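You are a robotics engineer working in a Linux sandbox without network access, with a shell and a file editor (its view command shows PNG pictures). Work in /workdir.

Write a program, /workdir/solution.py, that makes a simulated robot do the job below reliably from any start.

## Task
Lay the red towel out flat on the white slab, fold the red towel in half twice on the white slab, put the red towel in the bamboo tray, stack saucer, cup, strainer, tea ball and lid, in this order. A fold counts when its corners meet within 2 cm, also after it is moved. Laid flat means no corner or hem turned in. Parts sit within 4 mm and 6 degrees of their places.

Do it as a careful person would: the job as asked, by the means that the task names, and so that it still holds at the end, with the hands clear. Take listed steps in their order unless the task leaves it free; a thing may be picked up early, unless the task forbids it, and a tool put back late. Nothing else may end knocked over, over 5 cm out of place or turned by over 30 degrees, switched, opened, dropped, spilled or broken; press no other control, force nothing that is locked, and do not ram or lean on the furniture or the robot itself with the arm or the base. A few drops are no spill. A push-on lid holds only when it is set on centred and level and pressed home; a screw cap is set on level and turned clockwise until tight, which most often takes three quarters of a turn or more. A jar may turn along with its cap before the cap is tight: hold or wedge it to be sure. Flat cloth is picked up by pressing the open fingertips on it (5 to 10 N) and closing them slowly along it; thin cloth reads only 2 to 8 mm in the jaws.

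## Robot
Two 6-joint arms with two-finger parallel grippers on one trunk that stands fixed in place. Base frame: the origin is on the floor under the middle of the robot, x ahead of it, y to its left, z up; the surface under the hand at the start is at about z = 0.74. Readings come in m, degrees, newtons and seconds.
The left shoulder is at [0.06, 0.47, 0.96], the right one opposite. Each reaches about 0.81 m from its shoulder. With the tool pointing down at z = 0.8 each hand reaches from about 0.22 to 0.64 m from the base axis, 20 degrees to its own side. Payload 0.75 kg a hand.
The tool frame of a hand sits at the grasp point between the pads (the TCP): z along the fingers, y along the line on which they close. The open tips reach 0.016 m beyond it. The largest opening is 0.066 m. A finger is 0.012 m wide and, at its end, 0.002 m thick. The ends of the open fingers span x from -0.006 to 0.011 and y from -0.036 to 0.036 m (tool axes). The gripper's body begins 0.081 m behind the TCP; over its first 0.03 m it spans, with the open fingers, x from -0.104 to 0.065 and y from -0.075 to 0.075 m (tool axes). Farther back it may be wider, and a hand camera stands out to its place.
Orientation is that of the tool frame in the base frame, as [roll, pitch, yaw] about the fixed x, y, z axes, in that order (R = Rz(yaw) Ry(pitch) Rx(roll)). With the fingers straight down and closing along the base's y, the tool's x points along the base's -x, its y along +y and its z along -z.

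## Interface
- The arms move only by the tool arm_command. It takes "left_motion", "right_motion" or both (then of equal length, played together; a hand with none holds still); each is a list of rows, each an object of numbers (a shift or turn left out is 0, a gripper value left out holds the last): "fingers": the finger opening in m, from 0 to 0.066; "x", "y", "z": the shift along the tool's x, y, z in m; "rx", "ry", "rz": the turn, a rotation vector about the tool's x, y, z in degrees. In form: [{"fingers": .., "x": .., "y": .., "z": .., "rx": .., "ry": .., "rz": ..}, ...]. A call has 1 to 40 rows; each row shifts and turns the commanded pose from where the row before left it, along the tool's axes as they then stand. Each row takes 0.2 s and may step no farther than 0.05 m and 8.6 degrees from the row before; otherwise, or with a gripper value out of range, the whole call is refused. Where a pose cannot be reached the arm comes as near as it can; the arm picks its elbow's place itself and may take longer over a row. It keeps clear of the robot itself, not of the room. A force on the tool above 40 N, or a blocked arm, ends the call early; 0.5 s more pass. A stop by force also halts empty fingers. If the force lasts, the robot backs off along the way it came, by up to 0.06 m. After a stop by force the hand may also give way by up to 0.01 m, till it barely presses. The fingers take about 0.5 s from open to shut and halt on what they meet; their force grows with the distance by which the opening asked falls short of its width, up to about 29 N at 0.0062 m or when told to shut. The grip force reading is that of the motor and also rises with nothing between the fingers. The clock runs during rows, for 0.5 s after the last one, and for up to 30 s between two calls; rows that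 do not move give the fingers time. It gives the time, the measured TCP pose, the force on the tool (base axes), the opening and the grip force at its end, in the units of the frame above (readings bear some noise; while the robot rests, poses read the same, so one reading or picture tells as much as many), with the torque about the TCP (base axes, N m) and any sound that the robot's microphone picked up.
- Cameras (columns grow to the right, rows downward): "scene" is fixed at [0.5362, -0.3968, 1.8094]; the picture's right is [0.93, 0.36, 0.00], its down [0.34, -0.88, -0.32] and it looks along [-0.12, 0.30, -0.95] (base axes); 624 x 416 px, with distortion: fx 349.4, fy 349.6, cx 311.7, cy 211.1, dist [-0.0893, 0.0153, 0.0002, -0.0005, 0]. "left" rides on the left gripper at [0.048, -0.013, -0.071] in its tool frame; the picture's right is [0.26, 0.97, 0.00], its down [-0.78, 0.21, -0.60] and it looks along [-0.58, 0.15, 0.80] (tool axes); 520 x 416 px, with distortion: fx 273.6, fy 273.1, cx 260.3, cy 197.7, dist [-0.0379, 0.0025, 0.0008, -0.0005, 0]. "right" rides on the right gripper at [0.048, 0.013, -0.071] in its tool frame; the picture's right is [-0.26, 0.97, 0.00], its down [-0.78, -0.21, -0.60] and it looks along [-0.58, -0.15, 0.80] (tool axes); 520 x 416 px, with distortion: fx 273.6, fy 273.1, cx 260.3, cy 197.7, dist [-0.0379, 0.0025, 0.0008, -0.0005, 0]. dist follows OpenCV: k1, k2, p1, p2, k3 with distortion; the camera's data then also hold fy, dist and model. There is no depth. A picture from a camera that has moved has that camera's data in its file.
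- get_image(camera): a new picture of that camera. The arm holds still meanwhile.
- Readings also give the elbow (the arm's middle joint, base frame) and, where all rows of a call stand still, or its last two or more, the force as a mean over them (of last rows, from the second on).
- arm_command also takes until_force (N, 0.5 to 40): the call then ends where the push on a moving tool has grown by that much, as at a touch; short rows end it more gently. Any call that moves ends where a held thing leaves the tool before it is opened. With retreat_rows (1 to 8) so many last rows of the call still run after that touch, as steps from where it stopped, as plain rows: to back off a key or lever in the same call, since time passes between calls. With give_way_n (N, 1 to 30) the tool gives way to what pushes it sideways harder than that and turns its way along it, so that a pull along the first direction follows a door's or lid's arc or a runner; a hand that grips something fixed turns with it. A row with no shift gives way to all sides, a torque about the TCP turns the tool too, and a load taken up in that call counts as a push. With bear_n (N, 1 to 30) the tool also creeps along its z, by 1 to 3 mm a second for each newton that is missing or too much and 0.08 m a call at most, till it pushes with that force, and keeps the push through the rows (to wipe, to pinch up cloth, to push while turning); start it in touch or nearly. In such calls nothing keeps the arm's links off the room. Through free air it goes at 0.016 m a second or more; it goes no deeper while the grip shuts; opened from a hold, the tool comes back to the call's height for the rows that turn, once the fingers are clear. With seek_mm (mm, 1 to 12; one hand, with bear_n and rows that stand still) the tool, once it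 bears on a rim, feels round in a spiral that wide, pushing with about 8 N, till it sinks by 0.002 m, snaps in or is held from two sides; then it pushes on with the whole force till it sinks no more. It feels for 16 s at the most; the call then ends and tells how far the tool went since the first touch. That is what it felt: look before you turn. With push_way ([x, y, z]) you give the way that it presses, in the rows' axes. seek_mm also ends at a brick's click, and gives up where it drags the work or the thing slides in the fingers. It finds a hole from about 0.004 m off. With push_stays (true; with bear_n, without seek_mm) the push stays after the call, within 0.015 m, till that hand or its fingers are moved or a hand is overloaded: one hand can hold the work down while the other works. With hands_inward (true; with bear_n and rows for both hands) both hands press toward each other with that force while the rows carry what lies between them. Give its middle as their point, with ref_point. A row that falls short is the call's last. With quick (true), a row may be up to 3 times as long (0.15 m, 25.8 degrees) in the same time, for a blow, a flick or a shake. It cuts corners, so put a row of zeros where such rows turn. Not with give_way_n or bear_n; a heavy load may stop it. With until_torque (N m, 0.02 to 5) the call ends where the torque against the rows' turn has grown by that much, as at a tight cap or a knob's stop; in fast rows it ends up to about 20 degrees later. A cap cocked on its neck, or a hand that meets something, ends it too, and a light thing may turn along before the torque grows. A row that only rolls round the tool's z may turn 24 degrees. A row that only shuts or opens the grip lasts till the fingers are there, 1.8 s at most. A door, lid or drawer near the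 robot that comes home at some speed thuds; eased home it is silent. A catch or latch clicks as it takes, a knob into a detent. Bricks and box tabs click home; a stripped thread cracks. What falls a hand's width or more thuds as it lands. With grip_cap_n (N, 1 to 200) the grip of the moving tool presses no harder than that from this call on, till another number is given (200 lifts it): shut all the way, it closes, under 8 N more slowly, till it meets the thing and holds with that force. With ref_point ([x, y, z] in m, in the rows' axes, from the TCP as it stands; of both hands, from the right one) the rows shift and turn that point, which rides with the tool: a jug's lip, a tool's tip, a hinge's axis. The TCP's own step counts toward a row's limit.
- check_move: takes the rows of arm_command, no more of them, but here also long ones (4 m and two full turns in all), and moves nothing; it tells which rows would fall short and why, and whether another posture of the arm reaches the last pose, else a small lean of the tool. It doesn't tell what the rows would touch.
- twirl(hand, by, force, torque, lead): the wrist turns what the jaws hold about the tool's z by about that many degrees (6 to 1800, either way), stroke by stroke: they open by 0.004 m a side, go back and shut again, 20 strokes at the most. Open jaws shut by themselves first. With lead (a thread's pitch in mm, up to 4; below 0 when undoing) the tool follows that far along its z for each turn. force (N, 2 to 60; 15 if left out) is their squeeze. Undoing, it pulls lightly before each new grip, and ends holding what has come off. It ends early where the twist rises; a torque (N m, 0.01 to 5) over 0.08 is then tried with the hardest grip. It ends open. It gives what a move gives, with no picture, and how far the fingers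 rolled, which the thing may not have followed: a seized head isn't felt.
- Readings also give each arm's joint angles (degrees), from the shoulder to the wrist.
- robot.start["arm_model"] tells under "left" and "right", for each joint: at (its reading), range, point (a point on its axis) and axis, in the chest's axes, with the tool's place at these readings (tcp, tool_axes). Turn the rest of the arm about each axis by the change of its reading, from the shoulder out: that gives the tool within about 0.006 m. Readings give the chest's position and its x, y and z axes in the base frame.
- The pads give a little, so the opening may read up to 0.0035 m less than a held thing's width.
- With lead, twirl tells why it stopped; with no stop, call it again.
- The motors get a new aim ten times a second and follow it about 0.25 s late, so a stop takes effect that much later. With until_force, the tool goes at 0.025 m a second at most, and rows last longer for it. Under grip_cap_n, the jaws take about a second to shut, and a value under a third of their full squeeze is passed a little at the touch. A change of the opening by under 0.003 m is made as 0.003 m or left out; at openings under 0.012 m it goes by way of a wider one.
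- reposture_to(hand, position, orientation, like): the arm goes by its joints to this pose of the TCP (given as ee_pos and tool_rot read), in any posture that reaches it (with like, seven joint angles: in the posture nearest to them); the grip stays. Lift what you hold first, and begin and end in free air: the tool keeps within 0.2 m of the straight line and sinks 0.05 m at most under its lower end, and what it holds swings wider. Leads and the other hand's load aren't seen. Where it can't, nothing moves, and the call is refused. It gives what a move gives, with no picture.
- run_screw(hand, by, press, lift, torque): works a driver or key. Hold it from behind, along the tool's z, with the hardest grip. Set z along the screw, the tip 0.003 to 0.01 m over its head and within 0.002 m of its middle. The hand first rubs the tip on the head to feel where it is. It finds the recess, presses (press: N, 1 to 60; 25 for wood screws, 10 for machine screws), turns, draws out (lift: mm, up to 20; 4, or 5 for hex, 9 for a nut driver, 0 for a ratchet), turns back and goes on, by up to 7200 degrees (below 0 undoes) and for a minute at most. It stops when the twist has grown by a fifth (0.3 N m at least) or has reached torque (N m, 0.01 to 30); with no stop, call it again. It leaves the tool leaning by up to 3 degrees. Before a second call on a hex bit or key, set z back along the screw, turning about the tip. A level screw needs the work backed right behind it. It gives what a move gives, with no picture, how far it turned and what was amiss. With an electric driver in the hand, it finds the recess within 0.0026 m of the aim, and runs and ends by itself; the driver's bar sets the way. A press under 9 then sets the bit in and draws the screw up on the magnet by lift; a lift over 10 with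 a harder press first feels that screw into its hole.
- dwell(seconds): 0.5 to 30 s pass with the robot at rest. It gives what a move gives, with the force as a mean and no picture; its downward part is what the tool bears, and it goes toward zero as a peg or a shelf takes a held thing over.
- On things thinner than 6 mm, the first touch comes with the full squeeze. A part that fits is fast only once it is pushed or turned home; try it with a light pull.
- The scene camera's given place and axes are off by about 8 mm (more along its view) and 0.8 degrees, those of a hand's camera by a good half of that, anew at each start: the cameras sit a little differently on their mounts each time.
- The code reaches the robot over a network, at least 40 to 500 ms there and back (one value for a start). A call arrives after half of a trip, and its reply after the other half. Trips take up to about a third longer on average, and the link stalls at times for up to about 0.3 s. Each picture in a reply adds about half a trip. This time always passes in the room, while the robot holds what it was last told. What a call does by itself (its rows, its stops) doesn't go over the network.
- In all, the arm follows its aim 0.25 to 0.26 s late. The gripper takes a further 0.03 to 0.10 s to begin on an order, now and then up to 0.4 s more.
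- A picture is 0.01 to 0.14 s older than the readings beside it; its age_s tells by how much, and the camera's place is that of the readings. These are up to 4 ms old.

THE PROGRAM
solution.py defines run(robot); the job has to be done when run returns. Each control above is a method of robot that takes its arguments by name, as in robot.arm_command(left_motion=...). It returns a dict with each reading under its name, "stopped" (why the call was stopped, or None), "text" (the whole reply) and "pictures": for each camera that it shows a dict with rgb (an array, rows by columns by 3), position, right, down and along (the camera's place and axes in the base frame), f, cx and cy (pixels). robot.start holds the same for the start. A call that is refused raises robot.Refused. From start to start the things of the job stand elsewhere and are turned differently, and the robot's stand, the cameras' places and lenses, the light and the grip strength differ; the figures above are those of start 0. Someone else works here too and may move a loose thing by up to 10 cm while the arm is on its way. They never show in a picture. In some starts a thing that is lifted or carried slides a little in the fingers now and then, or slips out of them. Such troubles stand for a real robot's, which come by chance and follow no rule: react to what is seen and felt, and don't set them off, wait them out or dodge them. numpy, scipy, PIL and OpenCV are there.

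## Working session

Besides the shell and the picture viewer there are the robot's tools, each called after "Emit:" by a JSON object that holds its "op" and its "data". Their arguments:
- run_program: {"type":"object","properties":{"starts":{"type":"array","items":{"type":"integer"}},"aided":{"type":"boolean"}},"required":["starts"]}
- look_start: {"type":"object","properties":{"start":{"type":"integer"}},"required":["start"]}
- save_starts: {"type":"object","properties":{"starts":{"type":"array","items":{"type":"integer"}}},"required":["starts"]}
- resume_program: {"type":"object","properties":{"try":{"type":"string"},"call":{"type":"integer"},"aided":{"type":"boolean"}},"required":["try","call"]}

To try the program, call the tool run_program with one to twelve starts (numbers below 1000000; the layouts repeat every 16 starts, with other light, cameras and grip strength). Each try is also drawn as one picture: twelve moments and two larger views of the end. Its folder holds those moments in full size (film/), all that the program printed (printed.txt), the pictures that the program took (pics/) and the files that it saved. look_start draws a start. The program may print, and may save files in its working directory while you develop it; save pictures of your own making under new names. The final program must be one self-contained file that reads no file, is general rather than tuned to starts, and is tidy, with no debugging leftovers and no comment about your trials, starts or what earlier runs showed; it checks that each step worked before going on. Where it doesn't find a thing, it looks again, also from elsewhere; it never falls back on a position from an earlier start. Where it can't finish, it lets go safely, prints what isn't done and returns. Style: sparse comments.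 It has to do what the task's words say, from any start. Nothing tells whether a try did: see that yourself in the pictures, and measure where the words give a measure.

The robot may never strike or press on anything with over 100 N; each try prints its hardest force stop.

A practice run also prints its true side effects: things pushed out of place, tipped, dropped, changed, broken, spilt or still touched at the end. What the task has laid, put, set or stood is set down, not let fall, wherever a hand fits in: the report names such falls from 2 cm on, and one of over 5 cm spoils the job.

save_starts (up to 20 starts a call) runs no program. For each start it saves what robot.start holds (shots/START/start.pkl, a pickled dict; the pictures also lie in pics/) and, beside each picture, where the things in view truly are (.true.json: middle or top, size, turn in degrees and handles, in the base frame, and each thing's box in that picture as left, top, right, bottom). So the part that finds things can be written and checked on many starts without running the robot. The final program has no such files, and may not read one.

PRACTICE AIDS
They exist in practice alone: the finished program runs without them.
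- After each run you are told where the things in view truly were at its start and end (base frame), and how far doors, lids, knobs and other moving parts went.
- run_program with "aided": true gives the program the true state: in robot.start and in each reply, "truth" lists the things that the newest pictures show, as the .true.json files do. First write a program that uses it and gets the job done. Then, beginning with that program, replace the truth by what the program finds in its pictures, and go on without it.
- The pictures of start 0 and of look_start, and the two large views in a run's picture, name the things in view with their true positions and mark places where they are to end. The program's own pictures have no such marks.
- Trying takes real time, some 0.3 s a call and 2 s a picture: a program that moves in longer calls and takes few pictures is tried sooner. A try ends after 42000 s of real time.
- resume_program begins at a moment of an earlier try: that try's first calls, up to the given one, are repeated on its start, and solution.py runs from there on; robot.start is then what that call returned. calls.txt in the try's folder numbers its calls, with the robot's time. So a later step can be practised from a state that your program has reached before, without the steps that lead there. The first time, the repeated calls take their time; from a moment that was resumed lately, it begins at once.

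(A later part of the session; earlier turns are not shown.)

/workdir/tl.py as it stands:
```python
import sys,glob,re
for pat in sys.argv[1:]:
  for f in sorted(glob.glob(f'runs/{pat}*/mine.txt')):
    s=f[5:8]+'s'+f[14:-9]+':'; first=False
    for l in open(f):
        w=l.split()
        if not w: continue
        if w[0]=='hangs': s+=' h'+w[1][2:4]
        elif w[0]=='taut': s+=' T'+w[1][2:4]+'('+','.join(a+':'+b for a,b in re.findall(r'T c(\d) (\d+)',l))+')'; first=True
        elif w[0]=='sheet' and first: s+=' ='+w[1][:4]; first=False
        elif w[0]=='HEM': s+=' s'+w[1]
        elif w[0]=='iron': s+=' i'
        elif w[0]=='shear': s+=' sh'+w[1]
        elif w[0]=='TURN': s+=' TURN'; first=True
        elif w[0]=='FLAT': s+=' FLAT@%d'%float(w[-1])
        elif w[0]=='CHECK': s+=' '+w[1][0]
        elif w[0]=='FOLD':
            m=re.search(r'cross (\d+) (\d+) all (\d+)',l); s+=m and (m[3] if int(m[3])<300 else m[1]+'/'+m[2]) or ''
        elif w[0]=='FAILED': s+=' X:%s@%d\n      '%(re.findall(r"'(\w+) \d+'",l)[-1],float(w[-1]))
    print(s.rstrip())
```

Emit:
{"op": "run_program", "data": {"starts": [44,45,46,47,48,49,50,51,52,53,54,55], "aided": true}}

```text
start 44: the program ran to its end; ended at 1216 s after 682 calls; force stops 0; side effects: none; picture: runs/165_start44/film.png
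truly, at the start (base frame, m): red towel middle [0.618, 0.201, 0.761], its own corners [[0.659, 0.314, 0.742], [0.565, 0.208, 0.742], [0.622, 0.094, 0.741], [0.7, 0.2, 0.741]], 23% lying open; white slab top [0.448, 0.08, 0.74], turned -90.0 degrees; towel tray top [0.447, -0.323, 0.746], turned -94.0 degrees; green saucer middle [0.302, 0.358, 0.757], turned 30.0 degrees; green tea cup middle [0.543, 0.446, 0.783], turned 84.0 degrees; tea strainer middle [0.41, 0.458, 0.771], turned 114.0 degrees; pressed tea ball middle [0.546, 0.358, 0.762], turned -81.0 degrees; green cup lid middle [0.697, 0.316, 0.756], turned -29.0 degrees; tea board middle [0.427, 0.386, 0.747], turned -80.0 degrees; bamboo tray middle [0.447, -0.323, 0.751], turned -94.0 degrees
truly, at the end (base frame, m): red towel middle [0.326, 0.037, 0.75], its own corners [[0.255, 0.201, 0.741], [0.45, -0.07, 0.741], [0.298, -0.146, 0.747], [0.269, 0.202, 0.744]], 39% lying open; white slab top [0.448, 0.08, 0.74], turned -90.0 degrees; towel tray top [0.453, -0.326, 0.746], turned -97.0 degrees; green saucer middle [0.302, 0.358, 0.757], turned 30.0 degrees; green tea cup middle [0.304, 0.358, 0.788], turned 62.0 degrees; green cup lid middle [0.301, 0.357, 0.833], turned -41.0 degrees; tea board middle [0.427, 0.386, 0.747], turned -80.0 degrees; bamboo tray middle [0.453, -0.326, 0.751], turned -97.0 degrees
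Not done: folding the towel into the tray (it did not come out neatly folded).
RESULT t=1068 pairs 334 349 cross 14 170 all 350 [[-238, 506, 1], [-21, 253, 1], [-166, 164, 7], [-224, 509, 4]]
TEA [('2.0', '31'), ('2.2', '14'), ('3.2', '-7'), ('1.0', '31')] 1216.1

start 45: the program ran to its end; ended at 1032 s after 569 calls; force stops 0; side effects: none; picture: runs/165_start45/film.png
truly, at the start (base frame, m): red towel middle [0.619, 0.117, 0.763], its own corners [[0.618, 0.231, 0.741], [0.567, 0.093, 0.742], [0.647, 0.005, 0.741], [0.64, 0.204, 0.741]], 22% lying open; white slab top [0.498, 0.03, 0.74], turned -90.0 degrees; towel tray top [0.5, -0.37, 0.746], turned -73.0 degrees; green saucer middle [0.343, 0.299, 0.757], turned 68.0 degrees; green tea cup middle [0.471, 0.422, 0.783], turned -90.0 degrees; tea strainer middle [0.498, 0.327, 0.771], turned -90.0 degrees; pressed tea ball middle [0.585, 0.327, 0.762], turned -91.0 degrees; green cup lid middle [0.692, 0.3, 0.756], turned 114.0 degrees; tea board middle [0.473, 0.375, 0.747], turned -90.0 degrees
truly, at the end (base frame, m): red towel middle [0.48, -0.373, 0.75], its own corners [[0.378, -0.326, 0.747], [0.379, -0.33, 0.752], [0.37, -0.342, 0.756], [0.368, -0.34, 0.753]], 27% lying open; white slab top [0.498, 0.03, 0.74], turned -90.0 degrees; towel tray top [0.502, -0.375, 0.746], turned -75.0 degrees; green saucer middle [0.343, 0.299, 0.757], turned 68.0 degrees; green tea cup middle [0.342, 0.299, 0.788], turned -114.0 degrees; green cup lid middle [0.341, 0.3, 0.833], turned 116.0 degrees; tea board middle [0.473, 0.375, 0.747], turned -90.0 degrees; bamboo tray middle [0.502, -0.375, 0.751], turned -75.0 degrees
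RESULT t=876 pairs 6 4 cross 18 16 all 20 [[-109, 78, 7], [-109, 74, 12], [-121, 65, 16], [-123, 67, 13]]
TEA [('1.0', '31'), ('1.0', '14'), ('1.0', '-8'), ('1.0', '31')] 1032.0

start 46: the program ran to its end; ended at 1194 s after 699 calls; force stops 0; side effects: none; picture: runs/165_start46/film.png
truly, at the start (base frame, m): red towel middle [0.556, 0.089, 0.761], its own corners [[0.548, 0.211, 0.742], [0.506, 0.069, 0.741], [0.584, -0.026, 0.741], [0.62, 0.194, 0.741]], 25% lying open; white slab top [0.448, -0.02, 0.74], turned -90.0 degrees; towel tray top [0.449, -0.399, 0.746], turned -77.0 degrees; green saucer middle [0.31, 0.285, 0.757], turned -88.0 degrees; green tea cup middle [0.423, 0.307, 0.783], turned -13.0 degrees; tea strainer middle [0.705, 0.229, 0.761], turned 41.0 degrees; pressed tea ball middle [0.515, 0.273, 0.762], turned -89.0 degrees; green cup lid middle [0.534, 0.367, 0.766], turned 127.0 degrees; tea board middle [0.401, 0.316, 0.747], turned -88.0 degrees; bamboo tray middle [0.449, -0.399, 0.751], turned -77.0 degrees
truly, at the end (base frame, m): red towel middle [0.352, -0.041, 0.748], its own corners [[0.485, 0.097, 0.742], [0.35, -0.131, 0.751], [0.387, -0.184, 0.751], [0.292, 0.168, 0.75]], 49% lying open; white slab top [0.448, -0.02, 0.74], turned -90.0 degrees; towel tray top [0.451, -0.4, 0.746], turned -79.0 degrees; green saucer middle [0.31, 0.285, 0.757], turned -88.0 degrees; green tea cup middle [0.312, 0.286, 0.788], turned -23.0 degrees; green cup lid middle [0.311, 0.285, 0.833], turned 107.0 degrees; bamboo tray middle [0.451, -0.4, 0.751], turned -79.0 degrees; tea board middle [0.401, 0.316, 0.747], turned -88.0 degrees
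Not done: folding the towel into the tray (it did not come out neatly folded).
RESULT t=999 pairs 265 365 cross 206 65 all 365 [[134, 481, 2], [-44, 285, 11], [-19, 226, 11], [-41, 589, 10]]
TEA [('2.2', '31'), ('0.0', '14'), ('1.0', '-7'), ('1.4', '31')] 1193.8

start 47: the program ran to its end; ended at 819 s after 413 calls; force stops 0; side effects: none; picture: runs/165_start47/film.png
truly, at the start (base frame, m): red towel middle [0.603, 0.144, 0.762], its own corners [[0.613, 0.263, 0.742], [0.553, 0.135, 0.741], [0.634, 0.024, 0.741], [0.643, 0.227, 0.741]], 22% lying open; white slab top [0.498, 0.03, 0.74], turned -90.0 degrees; towel tray top [0.483, -0.364, 0.746], turned -106.0 degrees; green saucer middle [0.391, 0.292, 0.757], turned 84.0 degrees; green tea cup middle [0.355, 0.416, 0.783], turned -65.0 degrees; tea strainer middle [0.501, 0.321, 0.771], turned -92.0 degrees; pressed tea ball middle [0.588, 0.318, 0.762], turned -94.0 degrees; green cup lid middle [0.616, 0.409, 0.766], turned 90.0 degrees; tea board middle [0.478, 0.37, 0.747], turned -92.0 degrees; bamboo tray middle [0.483, -0.364, 0.751], turned -106.0 degrees
truly, at the end (base frame, m): red towel middle [0.458, -0.372, 0.749], its own corners [[0.384, -0.282, 0.747], [0.384, -0.283, 0.751], [0.384, -0.286, 0.752], [0.391, -0.284, 0.747]], 26% lying open; white slab top [0.498, 0.03, 0.74], turned -90.0 degrees; towel tray top [0.486, -0.364, 0.746], turned -108.0 degrees; green saucer middle [0.391, 0.292, 0.757], turned 84.0 degrees; green tea cup middle [0.391, 0.292, 0.788], turned -83.0 degrees; tea strainer middle [0.392, 0.292, 0.802], turned -103.0 degrees; green cup lid middle [0.392, 0.292, 0.833], turned 70.0 degrees; tea board middle [0.478, 0.37, 0.747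], turned -92.0 degrees; bamboo tray middle [0.486, -0.364, 0.751], turned -108.0 degrees
RESULT t=630 pairs 4 9 cross 7 3 all 9 [[-124, 52, 7], [-123, 51, 11], [-122, 48, 12], [-116, 52, 7]]
TEA [('0.0', '31'), ('1.0', '14'), ('2.0', '-8'), ('0.0', '31')] 817.8

start 48: the program ran to its end; ended at 1161 s after 654 calls; force stops 0; side effects: none; picture: runs/165_start48/film.png
truly, at the start (base frame, m): red towel middle [0.526, 0.111, 0.76], its own corners [[0.582, 0.207, 0.742], [0.473, 0.121, 0.741], [0.503, -0.007, 0.741], [0.597, 0.148, 0.744]], 25% lying open; white slab top [0.448, -0.02, 0.74], turned -90.0 degrees; towel tray top [0.464, -0.36, 0.746], turned -104.0 degrees; green saucer middle [0.318, 0.258, 0.757], turned -25.0 degrees; green tea cup middle [0.421, 0.372, 0.783], turned -90.0 degrees; tea strainer middle [0.634, 0.316, 0.761], turned 72.0 degrees; pressed tea ball middle [0.535, 0.277, 0.762], turned -91.0 degrees; green cup lid middle [0.309, 0.372, 0.766], turned 86.0 degrees; tea board middle [0.423, 0.325, 0.747], turned -90.0 degrees; bamboo tray middle [0.464, -0.36, 0.751], turned -104.0 degrees
truly, at the end (base frame, m): red towel middle [0.454, -0.357, 0.75], its own corners [[0.382, -0.265, 0.749], [0.381, -0.272, 0.747], [0.397, -0.271, 0.747], [0.391, -0.267, 0.753]], 26% lying open; white slab top [0.448, -0.02, 0.74], turned -90.0 degrees; towel tray top [0.466, -0.366, 0.746], turned -105.0 degrees; green saucer middle [0.318, 0.258, 0.757], turned -25.0 degrees; green tea cup middle [0.318, 0.259, 0.788], turned -100.0 degrees; tea strainer middle [0.319, 0.259, 0.802], turned 44.0 degrees; green cup lid middle [0.32, 0.259, 0.833], turned 71.0 degrees; bamboo tray middle [0.466, -0.366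, 0.751], turned -105.0 degrees; tea board middle [0.423, 0.325, 0.747], turned -90.0 degrees
Not done: folding the towel into the tray (it did not come out neatly folded).
RESULT t=921 pairs 7 9 cross 10 16 all 16 [[-106, 75, 9], [-105, 68, 7], [-90, 73, 7], [-97, 76, 13]]
TEA [('1.0', '31'), ('1.0', '14'), ('2.2', '-7'), ('1.0', '31')] 1160.1

start 49: the program ran to its end; ended at 764 s after 478 calls; force stops 0; side effects: none; picture: runs/165_start49/film.png
truly, at the start (base frame, m): red towel middle [0.51, 0.071, 0.762], its own corners [[0.546, 0.179, 0.742], [0.462, 0.062, 0.741], [0.536, -0.044, 0.741], [0.604, 0.168, 0.741]], 24% lying open; white slab top [0.448, -0.02, 0.74], turned -90.0 degrees; towel tray top [0.408, -0.34, 0.746], turned -89.0 degrees; green saucer middle [0.306, 0.364, 0.757], turned -4.0 degrees; green tea cup middle [0.402, 0.37, 0.783], turned -92.0 degrees; tea strainer middle [0.427, 0.254, 0.771], turned -108.0 degrees; pressed tea ball middle [0.512, 0.27, 0.762], turned -94.0 degrees; green cup lid middle [0.548, 0.386, 0.766], turned 112.0 degrees; tea board middle [0.402, 0.323, 0.747], turned -92.0 degrees; bamboo tray middle [0.408, -0.34, 0.751], turned -89.0 degrees
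truly, at the end (base frame, m): red towel middle [0.386, -0.334, 0.749], its own corners [[0.295, -0.26, 0.75], [0.301, -0.261, 0.749], [0.307, -0.26, 0.747], [0.298, -0.264, 0.752]], 26% lying open; white slab top [0.448, -0.02, 0.74], turned -90.0 degrees; towel tray top [0.411, -0.343, 0.746], turned -91.0 degrees; green saucer middle [0.306, 0.364, 0.757], turned -4.0 degrees; green tea cup middle [0.306, 0.363, 0.788], turned -96.0 degrees; green cup lid middle [0.305, 0.365, 0.833], turned 101.0 degrees; tea board middle [0.402, 0.323, 0.747], turned -92.0 degrees; bamboo tray middle [0.411, -0.343, 0.751], turned -91.0 degrees
RESULT t=580 pairs 6 11 cross 5 6 all 12 [[-119, 80, 10], [-113, 79, 9], [-107, 80, 7], [-116, 76, 12]]
TEA [('1.0', '31'), ('1.4', '14'), ('4.5', '-7'), ('1.0', '31')] 764.0

start 50: the program ran to its end; ended at 1139 s after 659 calls; force stops 0; side effects: none; picture: runs/165_start50/film.png
truly, at the start (base frame, m): red towel middle [0.595, 0.174, 0.762], its own corners [[0.614, 0.284, 0.742], [0.545, 0.157, 0.741], [0.584, 0.045, 0.741], [0.68, 0.236, 0.741]], 23% lying open; white slab top [0.448, 0.03, 0.74], turned -90.0 degrees; towel tray top [0.466, -0.365, 0.746], turned -78.0 degrees; green saucer middle [0.314, 0.348, 0.757], turned -168.0 degrees; green tea cup middle [0.676, 0.348, 0.773], turned 108.0 degrees; tea strainer middle [0.435, 0.305, 0.771], turned 163.0 degrees; pressed tea ball middle [0.535, 0.327, 0.762], turned -91.0 degrees; green cup lid middle [0.483, 0.446, 0.766], turned 3.0 degrees; tea board middle [0.423, 0.375, 0.747], turned -90.0 degrees; bamboo tray middle [0.466, -0.365, 0.751], turned -78.0 degrees
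truly, at the end (base frame, m): red towel middle [0.428, -0.083, 0.742], its own corners [[0.616, -0.021, 0.743], [0.32, -0.243, 0.742], [0.311, -0.247, 0.741], [0.618, -0.021, 0.741]], 50% lying open; white slab top [0.448, 0.03, 0.74], turned -90.0 degrees; towel tray top [0.468, -0.366, 0.746], turned -80.0 degrees; green saucer middle [0.314, 0.348, 0.757], turned -168.0 degrees; green tea cup middle [0.315, 0.349, 0.788], turned 94.0 degrees; green cup lid middle [0.313, 0.347, 0.833], turned -19.0 degrees; tea board middle [0.423, 0.375, 0.747], turned -90.0 degrees; bamboo tray middle [0.468, -0.366, 0.751], turned -80.0 degrees
Not done: folding the towel into the tray (it did not come out neatly folded).
RESULT t=978 pairs 370 381 cross 3 10 all 381 [[212, 311, 3], [-122, 151, 2], [-131, 148, 1], [214, 311, 1]]
TEA [('1.4', '31'), ('2.2', '14'), ('1.0', '-7'), ('1.0', '31')] 1139.0

start 51: the program ran to its end; ended at 607 s after 383 calls; force stops 1, the hardest at 42 N; side effects: none; picture: runs/165_start51/film.png
truly, at the start (base frame, m): red towel middle [0.507, 0.098, 0.762], its own corners [[0.529, 0.206, 0.741], [0.463, 0.086, 0.741], [0.537, -0.018, 0.741], [0.594, 0.16, 0.741]], 22% lying open; white slab top [0.448, -0.02, 0.74], turned -90.0 degrees; towel tray top [0.44, -0.411, 0.746], turned -95.0 degrees; green saucer middle [0.344, 0.3, 0.757], turned -163.0 degrees; green tea cup middle [0.472, 0.353, 0.783], turned -87.0 degrees; tea strainer middle [0.499, 0.272, 0.771], turned 15.0 degrees; pressed tea ball middle [0.591, 0.264, 0.762], turned -89.0 degrees; green cup lid middle [0.711, 0.282, 0.756], turned -15.0 degrees; tea board middle [0.476, 0.307, 0.747], turned -87.0 degrees
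truly, at the end (base frame, m): red towel middle [0.436, -0.403, 0.75], its own corners [[0.348, -0.332, 0.758], [0.359, -0.33, 0.747], [0.344, -0.333, 0.748], [0.343, -0.331, 0.75]], 26% lying open; white slab top [0.448, -0.02, 0.74], turned -90.0 degrees; towel tray top [0.444, -0.411, 0.746], turned -97.0 degrees; green saucer middle [0.344, 0.299, 0.757], turned -163.0 degrees; green tea cup middle [0.342, 0.3, 0.788], turned -103.0 degrees; green cup lid middle [0.341, 0.301, 0.833], turned 3.0 degrees; bamboo tray middle [0.444, -0.411, 0.751], turned -97.0 degrees; tea board middle [0.476, 0.306, 0.747], turned -87.0 degrees
RESULT t=432 pairs 16 3 cross 9 15 all 16 [[-103, 69, 18], [-93, 72, 7], [-107, 68, 8], [-108, 70, 10]]
TEA [('2.2', '31'), ('1.4', '14'), ('4.5', '-8'), ('0.0', '31')] 606.6

start 52: the program ran to its end; ended at 903 s after 487 calls; force stops 0; side effects: none; picture: runs/165_start52/film.png
truly, at the start (base frame, m): red towel middle [0.569, 0.129, 0.764], its own corners [[0.626, 0.22, 0.741], [0.519, 0.126, 0.741], [0.514, 0.022, 0.741], [0.688, 0.154, 0.741]], 22% lying open; white slab top [0.448, 0.03, 0.74], turned -90.0 degrees; towel tray top [0.438, -0.257, 0.746], turned -76.0 degrees; green saucer middle [0.302, 0.361, 0.757], turned 94.0 degrees; green tea cup middle [0.408, 0.405, 0.783], turned -88.0 degrees; tea strainer middle [0.439, 0.311, 0.771], turned -88.0 degrees; pressed tea ball middle [0.526, 0.315, 0.762], turned -89.0 degrees; green cup lid middle [0.678, 0.369, 0.756], turned -109.0 degrees; tea board middle [0.412, 0.358, 0.747], turned -88.0 degrees; bamboo tray middle [0.438, -0.257, 0.751], turned -76.0 degrees
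truly, at the end (base frame, m): red towel middle [0.422, -0.267, 0.75], its own corners [[0.312, -0.231, 0.747], [0.312, -0.229, 0.752], [0.315, -0.224, 0.756], [0.326, -0.216, 0.747]], 27% lying open; white slab top [0.448, 0.03, 0.74], turned -90.0 degrees; towel tray top [0.44, -0.264, 0.746], turned -78.0 degrees; green saucer middle [0.302, 0.361, 0.757], turned 94.0 degrees; green tea cup middle [0.303, 0.361, 0.788], turned -101.0 degrees; green cup lid middle [0.301, 0.361, 0.833], turned -132.0 degrees; tea board middle [0.412, 0.358, 0.747], turned -88.0 degrees; bamboo tray middle [0.44, -0.264, 0.751], turned -78.0 degrees
RESULT t=736 pairs 5 16 cross 21 7 all 21 [[-116, 59, 7], [-115, 61, 12], [-111, 65, 16], [-98, 70, 7]]
TEA [('1.0', '31'), ('2.0', '14'), ('1.4', '-7'), ('0.0', '31')] 902.7

start 53: the program ran to its end; ended at 1176 s after 626 calls; force stops 0; side effects: none; picture: runs/165_start53/film.png
truly, at the start (base frame, m): red towel middle [0.585, 0.047, 0.761], its own corners [[0.565, 0.155, 0.741], [0.541, 0.019, 0.742], [0.63, -0.052, 0.741], [0.652, 0.103, 0.741]], 20% lying open; white slab top [0.498, -0.02, 0.74], turned -90.0 degrees; towel tray top [0.433, -0.326, 0.746], turned -94.0 degrees; green saucer middle [0.365, 0.244, 0.757], turned 48.0 degrees; green tea cup middle [0.52, 0.365, 0.783], turned -104.0 degrees; tea strainer middle [0.504, 0.241, 0.771], turned 36.0 degrees; pressed tea ball middle [0.596, 0.276, 0.762], turned -91.0 degrees; green cup lid middle [0.645, 0.346, 0.763], turned -104.0 degrees; tea board middle [0.484, 0.323, 0.747], turned -90.0 degrees; bamboo tray middle [0.433, -0.326, 0.751], turned -94.0 degrees
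truly, at the end (base frame, m): red towel middle [0.448, -0.037, 0.742], its own corners [[0.302, 0.151, 0.741], [0.317, -0.213, 0.741], [0.59, -0.234, 0.741], [0.557, 0.144, 0.741]], 97% lying open; white slab top [0.498, -0.02, 0.74], turned -90.0 degrees; towel tray top [0.432, -0.328, 0.746], turned -95.0 degrees; green saucer middle [0.365, 0.244, 0.757], turned 48.0 degrees; green tea cup middle [0.365, 0.245, 0.788], turned -121.0 degrees; green cup lid middle [0.366, 0.244, 0.833], turned -130.0 degrees; bamboo tray middle [0.432, -0.328, 0.751], turned -95.0 degrees; tea board middle [0.484, 0.323, 0.747], turned -90.0 degrees
Not done: folding the towel into the tray (it did not come out neatly folded).
RESULT t=996 pairs 364 379 cross 255 274 all 481 [[-171, 467, 1], [-127, 105, 1], [147, 106, 1], [84, 480, 1]]
TEA [('1.0', '31'), ('1.4', '14'), ('0.0', '-7'), ('0.0', '31')] 1176.3

start 54: the program ran to its end; ended at 690 s after 417 calls; force stops 0; side effects: none; picture: runs/165_start54/film.png
truly, at the start (base frame, m): red towel middle [0.565, 0.076, 0.762], its own corners [[0.61, 0.183, 0.741], [0.508, 0.082, 0.742], [0.561, -0.024, 0.741], [0.677, 0.101, 0.749]], 19% lying open; white slab top [0.498, -0.02, 0.74], turned -90.0 degrees; towel tray top [0.459, -0.415, 0.746], turned -82.0 degrees; green saucer middle [0.325, 0.243, 0.757], turned 113.0 degrees; green tea cup middle [0.451, 0.369, 0.783], turned -90.0 degrees; tea strainer middle [0.469, 0.25, 0.771], turned -160.0 degrees; pressed tea ball middle [0.565, 0.274, 0.762], turned -92.0 degrees; green cup lid middle [0.586, 0.392, 0.766], turned -164.0 degrees; tea board middle [0.453, 0.322, 0.747], turned -90.0 degrees; bamboo tray middle [0.459, -0.415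, 0.751], turned -82.0 degrees
truly, at the end (base frame, m): red towel middle [0.445, -0.439, 0.749], its own corners [[0.347, -0.384, 0.753], [0.347, -0.388, 0.747], [0.343, -0.389, 0.748], [0.343, -0.383, 0.749]], 26% lying open; white slab top [0.498, -0.02, 0.74], turned -90.0 degrees; towel tray top [0.463, -0.417, 0.746], turned -85.0 degrees; green saucer middle [0.325, 0.243, 0.757], turned 113.0 degrees; green tea cup middle [0.325, 0.243, 0.788], turned -116.0 degrees; tea strainer middle [0.324, 0.244, 0.802], turned -173.0 degrees; green cup lid middle [0.324, 0.244, 0.833], turned 164.0 degrees; bamboo tray middle [0.463, -0.417, 0.751], turned -85.0 degrees; tea board middle [0.453, 0.322, 0.747], turned -90.0 degrees
RESULT t=531 pairs 7 6 cross 6 4 all 8 [[-111, 48, 13], [-112, 44, 7], [-116, 43, 8], [-115, 49, 9]]
TEA [('0.0', '31'), ('1.4', '14'), ('4.1', '-8'), ('0.0', '31')] 690.1

start 55: the program ran to its end; ended at 1172 s after 655 calls; force stops 0; side effects: none; picture: runs/165_start55/film.png
truly, at the start (base frame, m): red towel middle [0.567, 0.102, 0.761], its own corners [[0.609, 0.216, 0.742], [0.519, 0.111, 0.741], [0.555, -0.01, 0.741], [0.668, 0.121, 0.741]], 25% lying open; white slab top [0.448, 0.03, 0.74], turned -90.0 degrees; towel tray top [0.386, -0.347, 0.746], turned -88.0 degrees; green saucer middle [0.681, 0.283, 0.747], turned -93.0 degrees; green tea cup middle [0.311, 0.442, 0.783], turned 166.0 degrees; tea strainer middle [0.433, 0.316, 0.771], turned 85.0 degrees; pressed tea ball middle [0.51, 0.318, 0.762], turned -92.0 degrees; green cup lid middle [0.565, 0.407, 0.762], turned -6.0 degrees; tea board middle [0.398, 0.368, 0.747], turned -91.0 degrees
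truly, at the end (base frame, m): red towel middle [0.371, -0.342, 0.752], its own corners [[0.293, -0.274, 0.754], [0.293, -0.266, 0.748], [0.273, -0.272, 0.755], [0.273, -0.286, 0.76]], 26% lying open; white slab top [0.448, 0.03, 0.74], turned -90.0 degrees; towel tray top [0.391, -0.349, 0.746], turned -92.0 degrees; green saucer middle [0.678, 0.283, 0.747], turned -93.0 degrees; green tea cup middle [0.68, 0.283, 0.778], turned 119.0 degrees; tea strainer middle [0.678, 0.282, 0.792], turned 80.0 degrees; green cup lid middle [0.678, 0.281, 0.823], turned -18.0 degrees; tea board middle [0.398, 0.367, 0.747], turned -91.0 degrees; bamboo tray middle [0.391, -0.349, 0.751], turned -92.0 degrees
Not done: folding the towel into the tray (it did not come out neatly folded).
RESULT t=967 pairs 10 15 cross 24 22 all 31 [[-95, 75, 14], [-96, 83, 8], [-115, 77, 15], [-115, 63, 20]]
TEA [('2.0', '31'), ('2.2', '14'), ('6.1', '-7'), ('1.0', '31')] 1171.2
```

```bash
cd /workdir && python3 tl.py 165
```

```text
165s44: h37 T36(2:11,0:19) h45 T43(2:21,0:19) T33(2:20,3:21) =0.83 s6 s1 i i sh-6(-4) sh-0(-1) FLAT@344 T1/6 T26 F17 X:folded@477
       h32 X:end_of@512
       h22 h22 h32 X:end_of@665
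       h42 T35(0:20,1:94) h35 T35(0:19,2:47) h34 T34(3:6,2:45) h36 T35(3:6,1:59) h38 T36(3:25,1:74) h36 T35(0:25,1:48) T32(0:25,2:19) =0.40 X:flatten@1044
       X:put_towel_away@1046
165s45: h25 h40 T36(2:60,3:9) h38 T40(2:58,0:16) T33(2:55,3:16) =0.44 X:flatten@270
       h36 T38(2:20,0:23) h39 T40(2:21,0:22) T29(1:32,0:22) =0.76 s6 s1 s3 TURN =0.87 s6 s2 i i sh-8(-5) sh-1(1) FLAT@707 T2/6 T22 T20
165s46: h45 T43(0:20,2:32) T32(3:9,2:36) =0.99 s3 TURN =0.89 s6 s2 s0 TURN =0.88 s6 s1 i i sh-4(-1) sh-3(2) FLAT@413 T19/2 T24 F23 X:folded@543
       h32 X:end_of@579
       h24 h32 X:straddling@675
       h38 T27(3:36,1:67) h37 T34(0:27,1:59) h35 T35(3:24,1:57) h37 T38(0:20,2:60) T36(3:22,2:70) =0.50 X:flatten@975
       X:put_towel_away@977
165s47: h36 T38(2:84,0:25) h44 T43(2:28,0:26) T33(1:23,0:26) =0.86 s6 s2 i i sh10(9) sh2(5) FLAT@419 T10/8 T30 T9
165s48: h45 T43(0:14,2:15) T32(3:0,2:16) =0.96 i s2 i s1 i i sh4(7) sh2(5) s2 i i sh-0(2) FLAT@444 T5/9 X:second_fold@523
       TURN =0.90 s6 i s1 i i sh-5(-4) sh-2(-2) FLAT@731 T7/5 T18 F17 X:folded@892
       X:put_towel_away@894
165s49: h40 T43(0:26,2:29) T30(3:22,2:29) =0.80 s6 s2 s3 s3 s2 s2 TURN =0.80 s6 s2 s2 i i sh-5(-3) sh-3(-1) FLAT@430 T3/2 T20 T11
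165s50: h45 T43(2:11,0:21) T31(2:12,3:24) =0.88 s6 s2 i s1 i i sh-4(-5) sh-1(-2) FLAT@320 T9/6 T15 F13 X:folded@459
       h37 X:send@508
       h31 h45 T42(0:18,2:20) T32(0:17,1:20) =0.75 s6 s2 s3 s0 TURN =0.91 s6 s1 i i sh2(4) FLAT@877 T3/6 X:second_fold@947
       X:put_towel_away@954
165s51: h22 h43 T43(0:21,2:19) T34(3:9,2:19) =0.98 s2 i i sh4(6) sh2(2) FLAT@266 T9/4 T24 T17
165s52: h43 T38(2:14,0:15) h42 T42(2:30,0:15) T32(2:29,3:29) =0.82 s2 i i sh-2(-2) FLAT@312 T9/9 X:second_fold@388
       TURN =0.84 s6 s1 i i sh2(3) FLAT@556 T4/7 T31 T21
165s53: h42 T40(0:23,1:102) h43 T36(3:61,1:75) h38 T34(3:68,2:13) h35 T33(3:67,2:13) h37 T35(3:65,2:44) h41 T42(0:23,2:42) T33(3:22,2:41) =0.82 s6 s6 s2 s2 s3 TURN =0.86 s6 s2 s2 s0 TURN =0.91 s6 s1 s1 TURN =0.88 s6 s2 s0 X:flatten@971
       X:put_towel_away@973
165s54: h38 T38(0:28,2:58) h37 T42(0:25,2:22) T30(3:27,2:22) =0.77 s6 s1 i i sh-1(-0) FLAT@367 T5/5 T22 T14
165s55: h45 T38(2:5,0:74) h36 T33(1:32,0:77) h38 T40(1:28,3:22) T32(1:34,0:30) =0.65 s6 X:flatten@304
       X:draw@337
       h44 T42(0:25,2:33) T32(0:25,1:41) =0.63 s6 X:send@499
       h45 T42(3:17,1:50) T30(3:16,2:32) =0.93 s2 i s2 i i sh-3(-0) s2 i i sh-2(0) FLAT@792 T5/5 T32 F30 X:folded@940
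       X:put_towel_away@942
```

```bash
cd /workdir && cat src/tea.py
```

```text
# ---------------------------------------------------------------- stacking the tea things

OVERVIEWS = [(0.25, 0.3, 0), (0.42, 0.24, 0), (0.4, 0.42, -30), (0.27, 0.16, 0), (0.5, 0.36, 0), (0.28, 0.44, 0)]
STAND = (0.185, 0.095)      # front of the robot's platform, and its top over the table


def hide(view, points):
    pixels = view.pixels(points)
    pixels = pixels[pixels[:, 0] > -1e3]
    if len(pixels) > 2:
        cv2.fillConvexPoly(view.clear, cv2.convexHull(pixels.round().astype(np.int32)), 0)


def look_past(rig, h):
    """A view with the fingers masked as they stand, and with them what they hold, which is measured anew."""
    view = rig.look(h)
    tip, R = h.pose
    ends = np.array([[(x, y, z) for x in xs for y in (-0.001, thick)] for xs, thick, z in (((-0.007, 0.007), 0.003, 0.001), ((-0.028, 0.024), 0.034, -0.07))])
    view.clear[:] = 1
    for side in (-1, 1):
        hide(view, tip + (np.linspace(*ends, 15).reshape(-1, 3) + [0, h.gap / 2, 0]) * [1, side, 1] @ R.T)
    if h.load:
        part, foot, axis = h.load[0], tip + R @ h.load[1], R @ h.load[2]
        if part is not BALL:
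            fits = [fit_rings([view], part, foot, axis, *doubt) for doubt in ((0.004, 0.0015, 0.2), (0.01, 0.004, 8.0))]
            fit = fits[int(np.nan_to_num(fits[1][2]) > np.nan_to_num(fits[0][2]) + 0.15)]
            if np.linalg.norm(fit[0] - foot) > 0.0025 or fit is fits[1] or not fit[2] > 0.55: print('   in hand', ((fit[0] - foot) * 1000).round(1), np.degrees(fit[1] - axis).round(1), np.round([f[2] for f in fits], 2), h.gap, off_truth(rig, part, *fit[:2])) #D
            if fit[2] > 0.5:
                foot, axis = fit[:2]
                h.load = (part, R.T @ (foot - tip), R.T @ axis)
        hide(view, np.concatenate([foot + z * axis + (part.radius + 0.001) * ROUND @ upright(axis).T for z in (0, part.rings[0, 1])]))
    return view


def room(rig, h, tip, R, gap, but):
    """Least distance from the hand in this pose to the tea things, the table and the robot's platform."""
    centres, radii = h.balls(tip, R, gap)
    gaps = [np.hypot(np.maximum(centres[:, 0] - STAND[0], 0), np.maximum(centres[:, 2] - rig.table - STAND[1], 0)) - radii,
            (centres[:, 2] - radii - rig.table - BOARD_TOP)[radii > 0.012]]
    for part in PARTS:
        if part.foot is not None and part not in but:
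            aside = np.linalg.norm(centres[:, :2] - part.foot[:2], axis=1) - part.radius
            gaps.append(np.hypot(np.maximum(aside, 0), np.maximum(centres[:, 2] - part.foot[2] - part.height, 0)) - radii)
    return float(np.concatenate(gaps).min())


def under(part):
    return [part] + (under(part.base) if part.base else [])


def seat_of(part):
    return at(part.base.foot, SAUCER.foot[2] + sum(p.seat for p in under(part)))


def gripping(part, foot, axis, yaw, tilt):
    R = upright(axis) @ tool(yaw, tilt)
    return foot + part.grip[1] * axis + part.grip[2] * R[:, 2], R


def opening(part):
    return min(OPEN, part.grip[0] + 0.02)


def plan_grip(rig, h, part):
    """Yaw and tilt of the grip, and the yaw at the stack, that leave the most room and are nearest to upright."""
    def best_yaw(foot, axis, tilt, but):
        ways = []
        for off in range(-90, 91, 15):
            tip, R = gripping(part, foot, axis, h.bearing(foot) + off, tilt)
            poses = [tip, tip + 0.03 * UP + 0.02 * R[:, 0], tip + 0.06 * UP]
            if all(h.reaches(p, R, 1.5) for p in poses):
                free = min(room(rig, h, p, R, opening(part), but) for p in poses)
                ways.append((min(free, 0.012) + min(free, 0.002) * 4 - 4e-5 * abs(off), h.bearing(foot) + off))
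        return max(ways, default=(-1, 0))

    plans = []
    for tilt in range(-9, 50, 3):
        (a, yaw), (b, yaw_there) = best_yaw(part.foot, part.axis, tilt, under(part) if stacked(part, 0.03) else [part]), best_yaw(seat_of(part), UP, tilt, under(part))
        plans.append((a + b - 2e-4 * abs(tilt), yaw, tilt, yaw_there))
    if max(plans)[0] < 0:
        raise Trouble(f'the {part.name} cannot be gripped where it is')
    return max(plans)[1:]


def stacked(part, within):
    return part.base is not None and part.base.foot is not None and dist(part.foot, part.base.foot) < within


def seated(part, within):
    return stacked(part, within) and part.axis[2] > np.cos(np.radians(5)) and abs(part.foot[2] - seat_of(part)[2]) < 0.0035


def has(h, part):
    return -0.0055 < h.gap - part.grip[0] < 0.0025


def move(rig, h, path, **options):
    """Raises Slip if the hand loses its load on the way."""
    for _ in range(2):
        played = rig.go({h: path}, **options)
        if h.load and not has(h, h.load[0]):
            raise Slip
        if played or not h.load:
            break
        path = path[-2:]


def travel(rig, h, tip, R):
    """Up, across over all the tea things, and down."""
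    now, R_now = h.goal
    gap, hanging = (None, np.linalg.norm(h.load[1])) if h.load else (OPEN, 0.0)
    height = max([p.foot[2] + p.height for p in PARTS if p.foot is not None] + [rig.table + 0.08]) + hanging + 0.03
    if dist(now, tip) < 0.04 and np.linalg.norm(turn_between(R_now, R)) < 0.3:
        move(rig, h, [(tip, R, gap)], step=0.02, rest=1)
    else:
        move(rig, h, [(at(now, max(now[2], height)), None, gap), (at(tip, max(tip[2], height)), R), (tip, R)], step=0.025, rest=1)


def likeliest(rig, views, part, centre, half, in_turn=True):
    """The part's foot: on the table or the board, clear of the others, or in its seat if that is ready."""
    taken = [(p.foot, p.radius) for p in PARTS if p.foot is not None and p is not part]
    found = [spot(views, part, centre, (rig.table, rig.table + BOARD_TOP), taken, half)]
    if in_turn and part.base:
        foot, score = spot(views, part, seat_of(part), [seat_of(part)[2]], (), 0.07)
        found += [(foot, score)] * (foot is not None and dist(foot, seat_of(part)) < 0.025)
    if in_turn: print('   spot', part.name, found) #D
    return max(found, key=lambda f: f[1])[0]


def search(rig, h, parts, views=3):
    """Finds these parts in pictures from above."""
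    seen = []
    for x, y, yaw in OVERVIEWS[:views]:
        travel(rig, h, np.array([x, y, rig.table + 0.3]), tool(yaw))
        seen.append(look_past(rig, h))
    for part in parts:
        part.foot, part.axis = None, UP
    for part in sorted(parts, key=[SAUCER, CUP, LID, STRAINER, BALL].index):
        part.foot = likeliest(rig, seen, part, (0.5, 0.3), 0.34, len(parts) == 1)


def inspect(rig, h, part, R=None):
    """A close look at the part where it was last seen. Gives the view if it is there, and updates its pose."""
    for again in range(2):
        inside = part is BALL and stacked(part, 0.02)
        top = part.foot + (STRAINER.height if inside else part.height) * UP
        R = h.lean(top + 0.05 * UP) if R is None else R
        if h.load:
            tip = top + R @ [0.025, 0.08, -0.12]
        else:
            tip = top + R @ ([0.03, 0, -0.12] if part is SAUCER else [0, 0, -0.085] if inside else [0.012, 0, -0.07])
        travel(rig, h, at(tip, max(tip[2], rig.table + 0.18 * bool(h.load))), R)
        view = look_past(rig, h)
        if inside:
            part.foot = ball_in(view, seat_of(part))
            if part.foot is not None: print('   ball', ((part.foot - seat_of(part)) * 1000).round(1), off_truth(rig, part, part.foot, UP)) #D
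            return None if part.foot is None else view
        levels = [seat_of(part)[2]] if stacked(part, 0.012) else sorted([rig.table, rig.table + BOARD_TOP], key=lambda z: abs(z - part.foot[2]))
        if part is BALL:
            levels = [rig.table + BOARD_TOP * on_board(view, part.foot)]
        foot, axis, support = measure([view], part, part.foot, levels[:1] if h.load and not again else levels)
        if not support > 0.75 or stacked(part, 0.02): print('   see', part.name, foot, 'tilt %.0f support %.2f' % (np.degrees(np.arccos(axis[2])), support), off_truth(rig, part, foot, axis)) #D
        if support > 0.58:
            if not (h.load and dist(foot, part.foot) < 0.003):
                part.foot, part.axis = foot, axis
            return view
        guess = likeliest(rig, [view], part, part.foot, 0.15)
        if guess is None or dist(guess, part.foot) < 0.005:
            return None
        part.foot, part.axis = guess, UP


def locate(rig, h, part, R=None):
    for views in (0, 3, 6):
        if views:
            search(rig, h, [part], views)
        view = part.foot is not None and inspect(rig, h, part, R)
        if view:
            return view
    raise Trouble(f'the {part.name} was not found')


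def pick(rig, h, part):
    """Grips and lifts the part, and gives the yaw for the hand at the stack; None if it has to be tried again."""
    yaw, tilt, yaw_there = plan_grip(rig, h, part)
    tip, R = gripping(part, part.foot, part.axis, yaw, tilt)
    wide = part.grip[0] > 0.05
    back = 0.02 * wide * unit(R[:, 0] - R[:, 0] @ part.axis * part.axis)
    travel(rig, h, tip + back + (part.height - part.grip[1] + part.grip[2] + 0.02) * part.axis, R)
    foot, _, support = fit_rings([look_past(rig, h)], part, part.foot, part.axis, 0.006, 0.0004, 0.4)
    if not support > 0.5:
        print('   above', ((foot - part.foot) * 1000).round(1), round(support, 2)) #D
        return None
    tip = gripping(part, foot, part.axis, yaw, tilt)[0]
    rig.go({h: [(None, None, opening(part)), (tip + back, R)]}, step=0.008)
    if wide:
        rig.settle([h], 0.001, 4, 0.002)
        rig.go({h: (tip, R)}, step=0.006)
    rig.settle([h], 0.0015, 5, 0.001 if part is BALL else 0.002)
    rig.settle([h], 0.0022, 8, 0.0016 if part is BALL else 0.0025)
    e = h.tip - tip #D
    rig.fingers([h], 0, grip_cap_n=part.grip[3])
    print('   at grip', (e * 1000).round(1), 'tilt', tilt, 'gap', h.gap, rig.last[h.name + '_grip_force']) #D
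    if not has(h, part):
        rig.fingers([h], opening(part))
        rig.go({h: (h.goal[0] + 0.05 * UP,)}, step=0.012)
        return None
    tip, R = h.pose
    pad = R.T @ (foot + part.grip[1] * part.axis - tip) * [1, 0, 1]
    h.load = (part, pad - part.grip[1] * R.T @ part.axis, R.T @ part.axis)
    part.home = foot
    move(rig, h, [(h.goal[0] + 0.03 * UP,)], step=0.01)
    part.foot = None
    return yaw_there


def holding(h, target, yaw):
    """The pose that holds the load level with its foot at target."""
    level = upright(h.goal[1] @ h.load[2]).T @ h.goal[1]
    R = about_z(np.radians(yaw + 90 - heading(level[:, 1]))) @ level
    return target - R @ h.load[1], R


def place(rig, h, yaw, bias):
    """Lets the held part go just over its seat."""
    part = h.load[0]
    base, mouth = part.base, part.base.height - part.seat

    def over(height):
        return holding(h, seat_of(part) + bias + height * UP, yaw)

    for k in range(4):
        known = base.foot
        if k or dist(h.tip, known) > 0.015:
            locate(rig, h, base, over(0)[1])
        if dist(base.foot, known) > 0.003:
            print('   base moved', ((base.foot - known) * 1000).round(1)) #D
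            yaw = yaw + h.bearing(base.foot) - h.bearing(known)
            for p in under(base)[1:]:
                p.foot = p.foot + at(base.foot - known, 0)
        travel(rig, h, *over(mouth + 0.012))
        foot, _, support = fit_rings([look_past(rig, h)], SAUCER, SAUCER.foot, UP, 0.004, 0.0004, 0.4)
        print('   low', ((foot - SAUCER.foot) * 1000).round(1), round(support, 2)) #D
        if not support < 0.15:
            break
        move(rig, h, [(h.goal[0] + 0.04 * UP,)])
    move(rig, h, [over(mouth + 0.004)], step=0.006)
    rig.settle([h], 0.001, 5, 0.002)
    tip, R = over(0.003)
    rim = seat_of(part)[2] + mouth
    tip[2] = {BALL: rim - 0.0125, STRAINER: rim + 0.002 + 0.006 * abs(R[2, 0])}.get(part, tip[2])
    move(rig, h, [(tip, R)], step=0.006)
    rig.settle([h], 0.0008 if part is CUP else 0.0012, 8, 0.002)
    rig.settle([h], 0.002, 6, 0.003)
    print('   down', ((h.tip - over(0)[0]) * 1000).round(1), h.force) #D
    rig.look(h, 'down') #D
    rig.fingers([h], min(OPEN, part.grip[0] + (0.0025 if part is BALL else 0.012)))
    if part is BALL:
        rig.fingers([h], 0.02)
    h.load, part.foot, part.axis = None, seat_of(part), UP
    rig.go({h: (tip + 0.04 * UP,)}, step=0.008)


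def set_down(rig, h, spot):
    part = h.load[0]
    travel(rig, h, *holding(h, spot + 0.02 * UP, h.bearing(spot)))
    move(rig, h, [holding(h, spot + 0.001 * UP, h.bearing(spot))], step=0.006)
    rig.settle([h], 0.003, 4, 0.001)
    rig.fingers([h], min(part.grip[0] + 0.014, OPEN))
    h.load, part.foot = None, spot
    rig.go({h: (h.goal[0] + 0.04 * UP,)}, step=0.01)


def stack(rig):
    h = rig.left
    if not CUP.placed:
        search(rig, h, PARTS)
        locate(rig, h, SAUCER)
    vacant = []
    for part in [p for p in PARTS[1:] if not p.placed]:
        print(part.name, rig.last['clock']) #D
        inward = at(SAUCER.foot - part.base.foot, 0)
        bias = unit(inward) * min(np.linalg.norm(inward), 0.001) * (part is STRAINER)
        for k in range(8):
            view = locate(rig, h, part)
            if part is CUP and stacked(CUP, 0.02):
                foot, _, support = fit_rings([view], SAUCER, SAUCER.foot, UP, 0.005, 0.0004, 0.4)
                SAUCER.foot = foot if support > 0.5 else SAUCER.foot
                print('   cup off', ((CUP.foot - SAUCER.foot) * 1000).round(1), round(support, 2)) #D
                bias = bias - 0.7 * at(CUP.foot - SAUCER.foot, 0) * seated(CUP, 0.004)
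            if seated(part, {CUP: 0.0016 if k < 3 else 0.0033, BALL: 0.012}.get(part, 0.004)):
                part.placed = True
                break
            vacant += [part.foot] * (part in (CUP, STRAINER))
            try:
                yaw = pick(rig, h, part)
                spots = [p for p in vacant if all(q.foot is None or dist(p, q.foot) > q.radius + 0.04 for q in PARTS)]
                if yaw is not None and part is BALL and spots:
                    vacant = []     # set down once, the ball rocks onto its flat side and later lands without a leap
                    set_down(rig, h, min(spots, key=lambda p: dist(p, h.shoulder)))
                elif yaw is not None:
                    place(rig, h, yaw, bias)
            except Slip:
                print('   SLIP', h.gap, h.tip) #D
                h.load, part.foot, part.axis = None, seat_of(part) if dist(h.tip, seat_of(part)) < 0.02 else None, UP
        else:
            raise Trouble(f'the {part.name} is not in its place')
```

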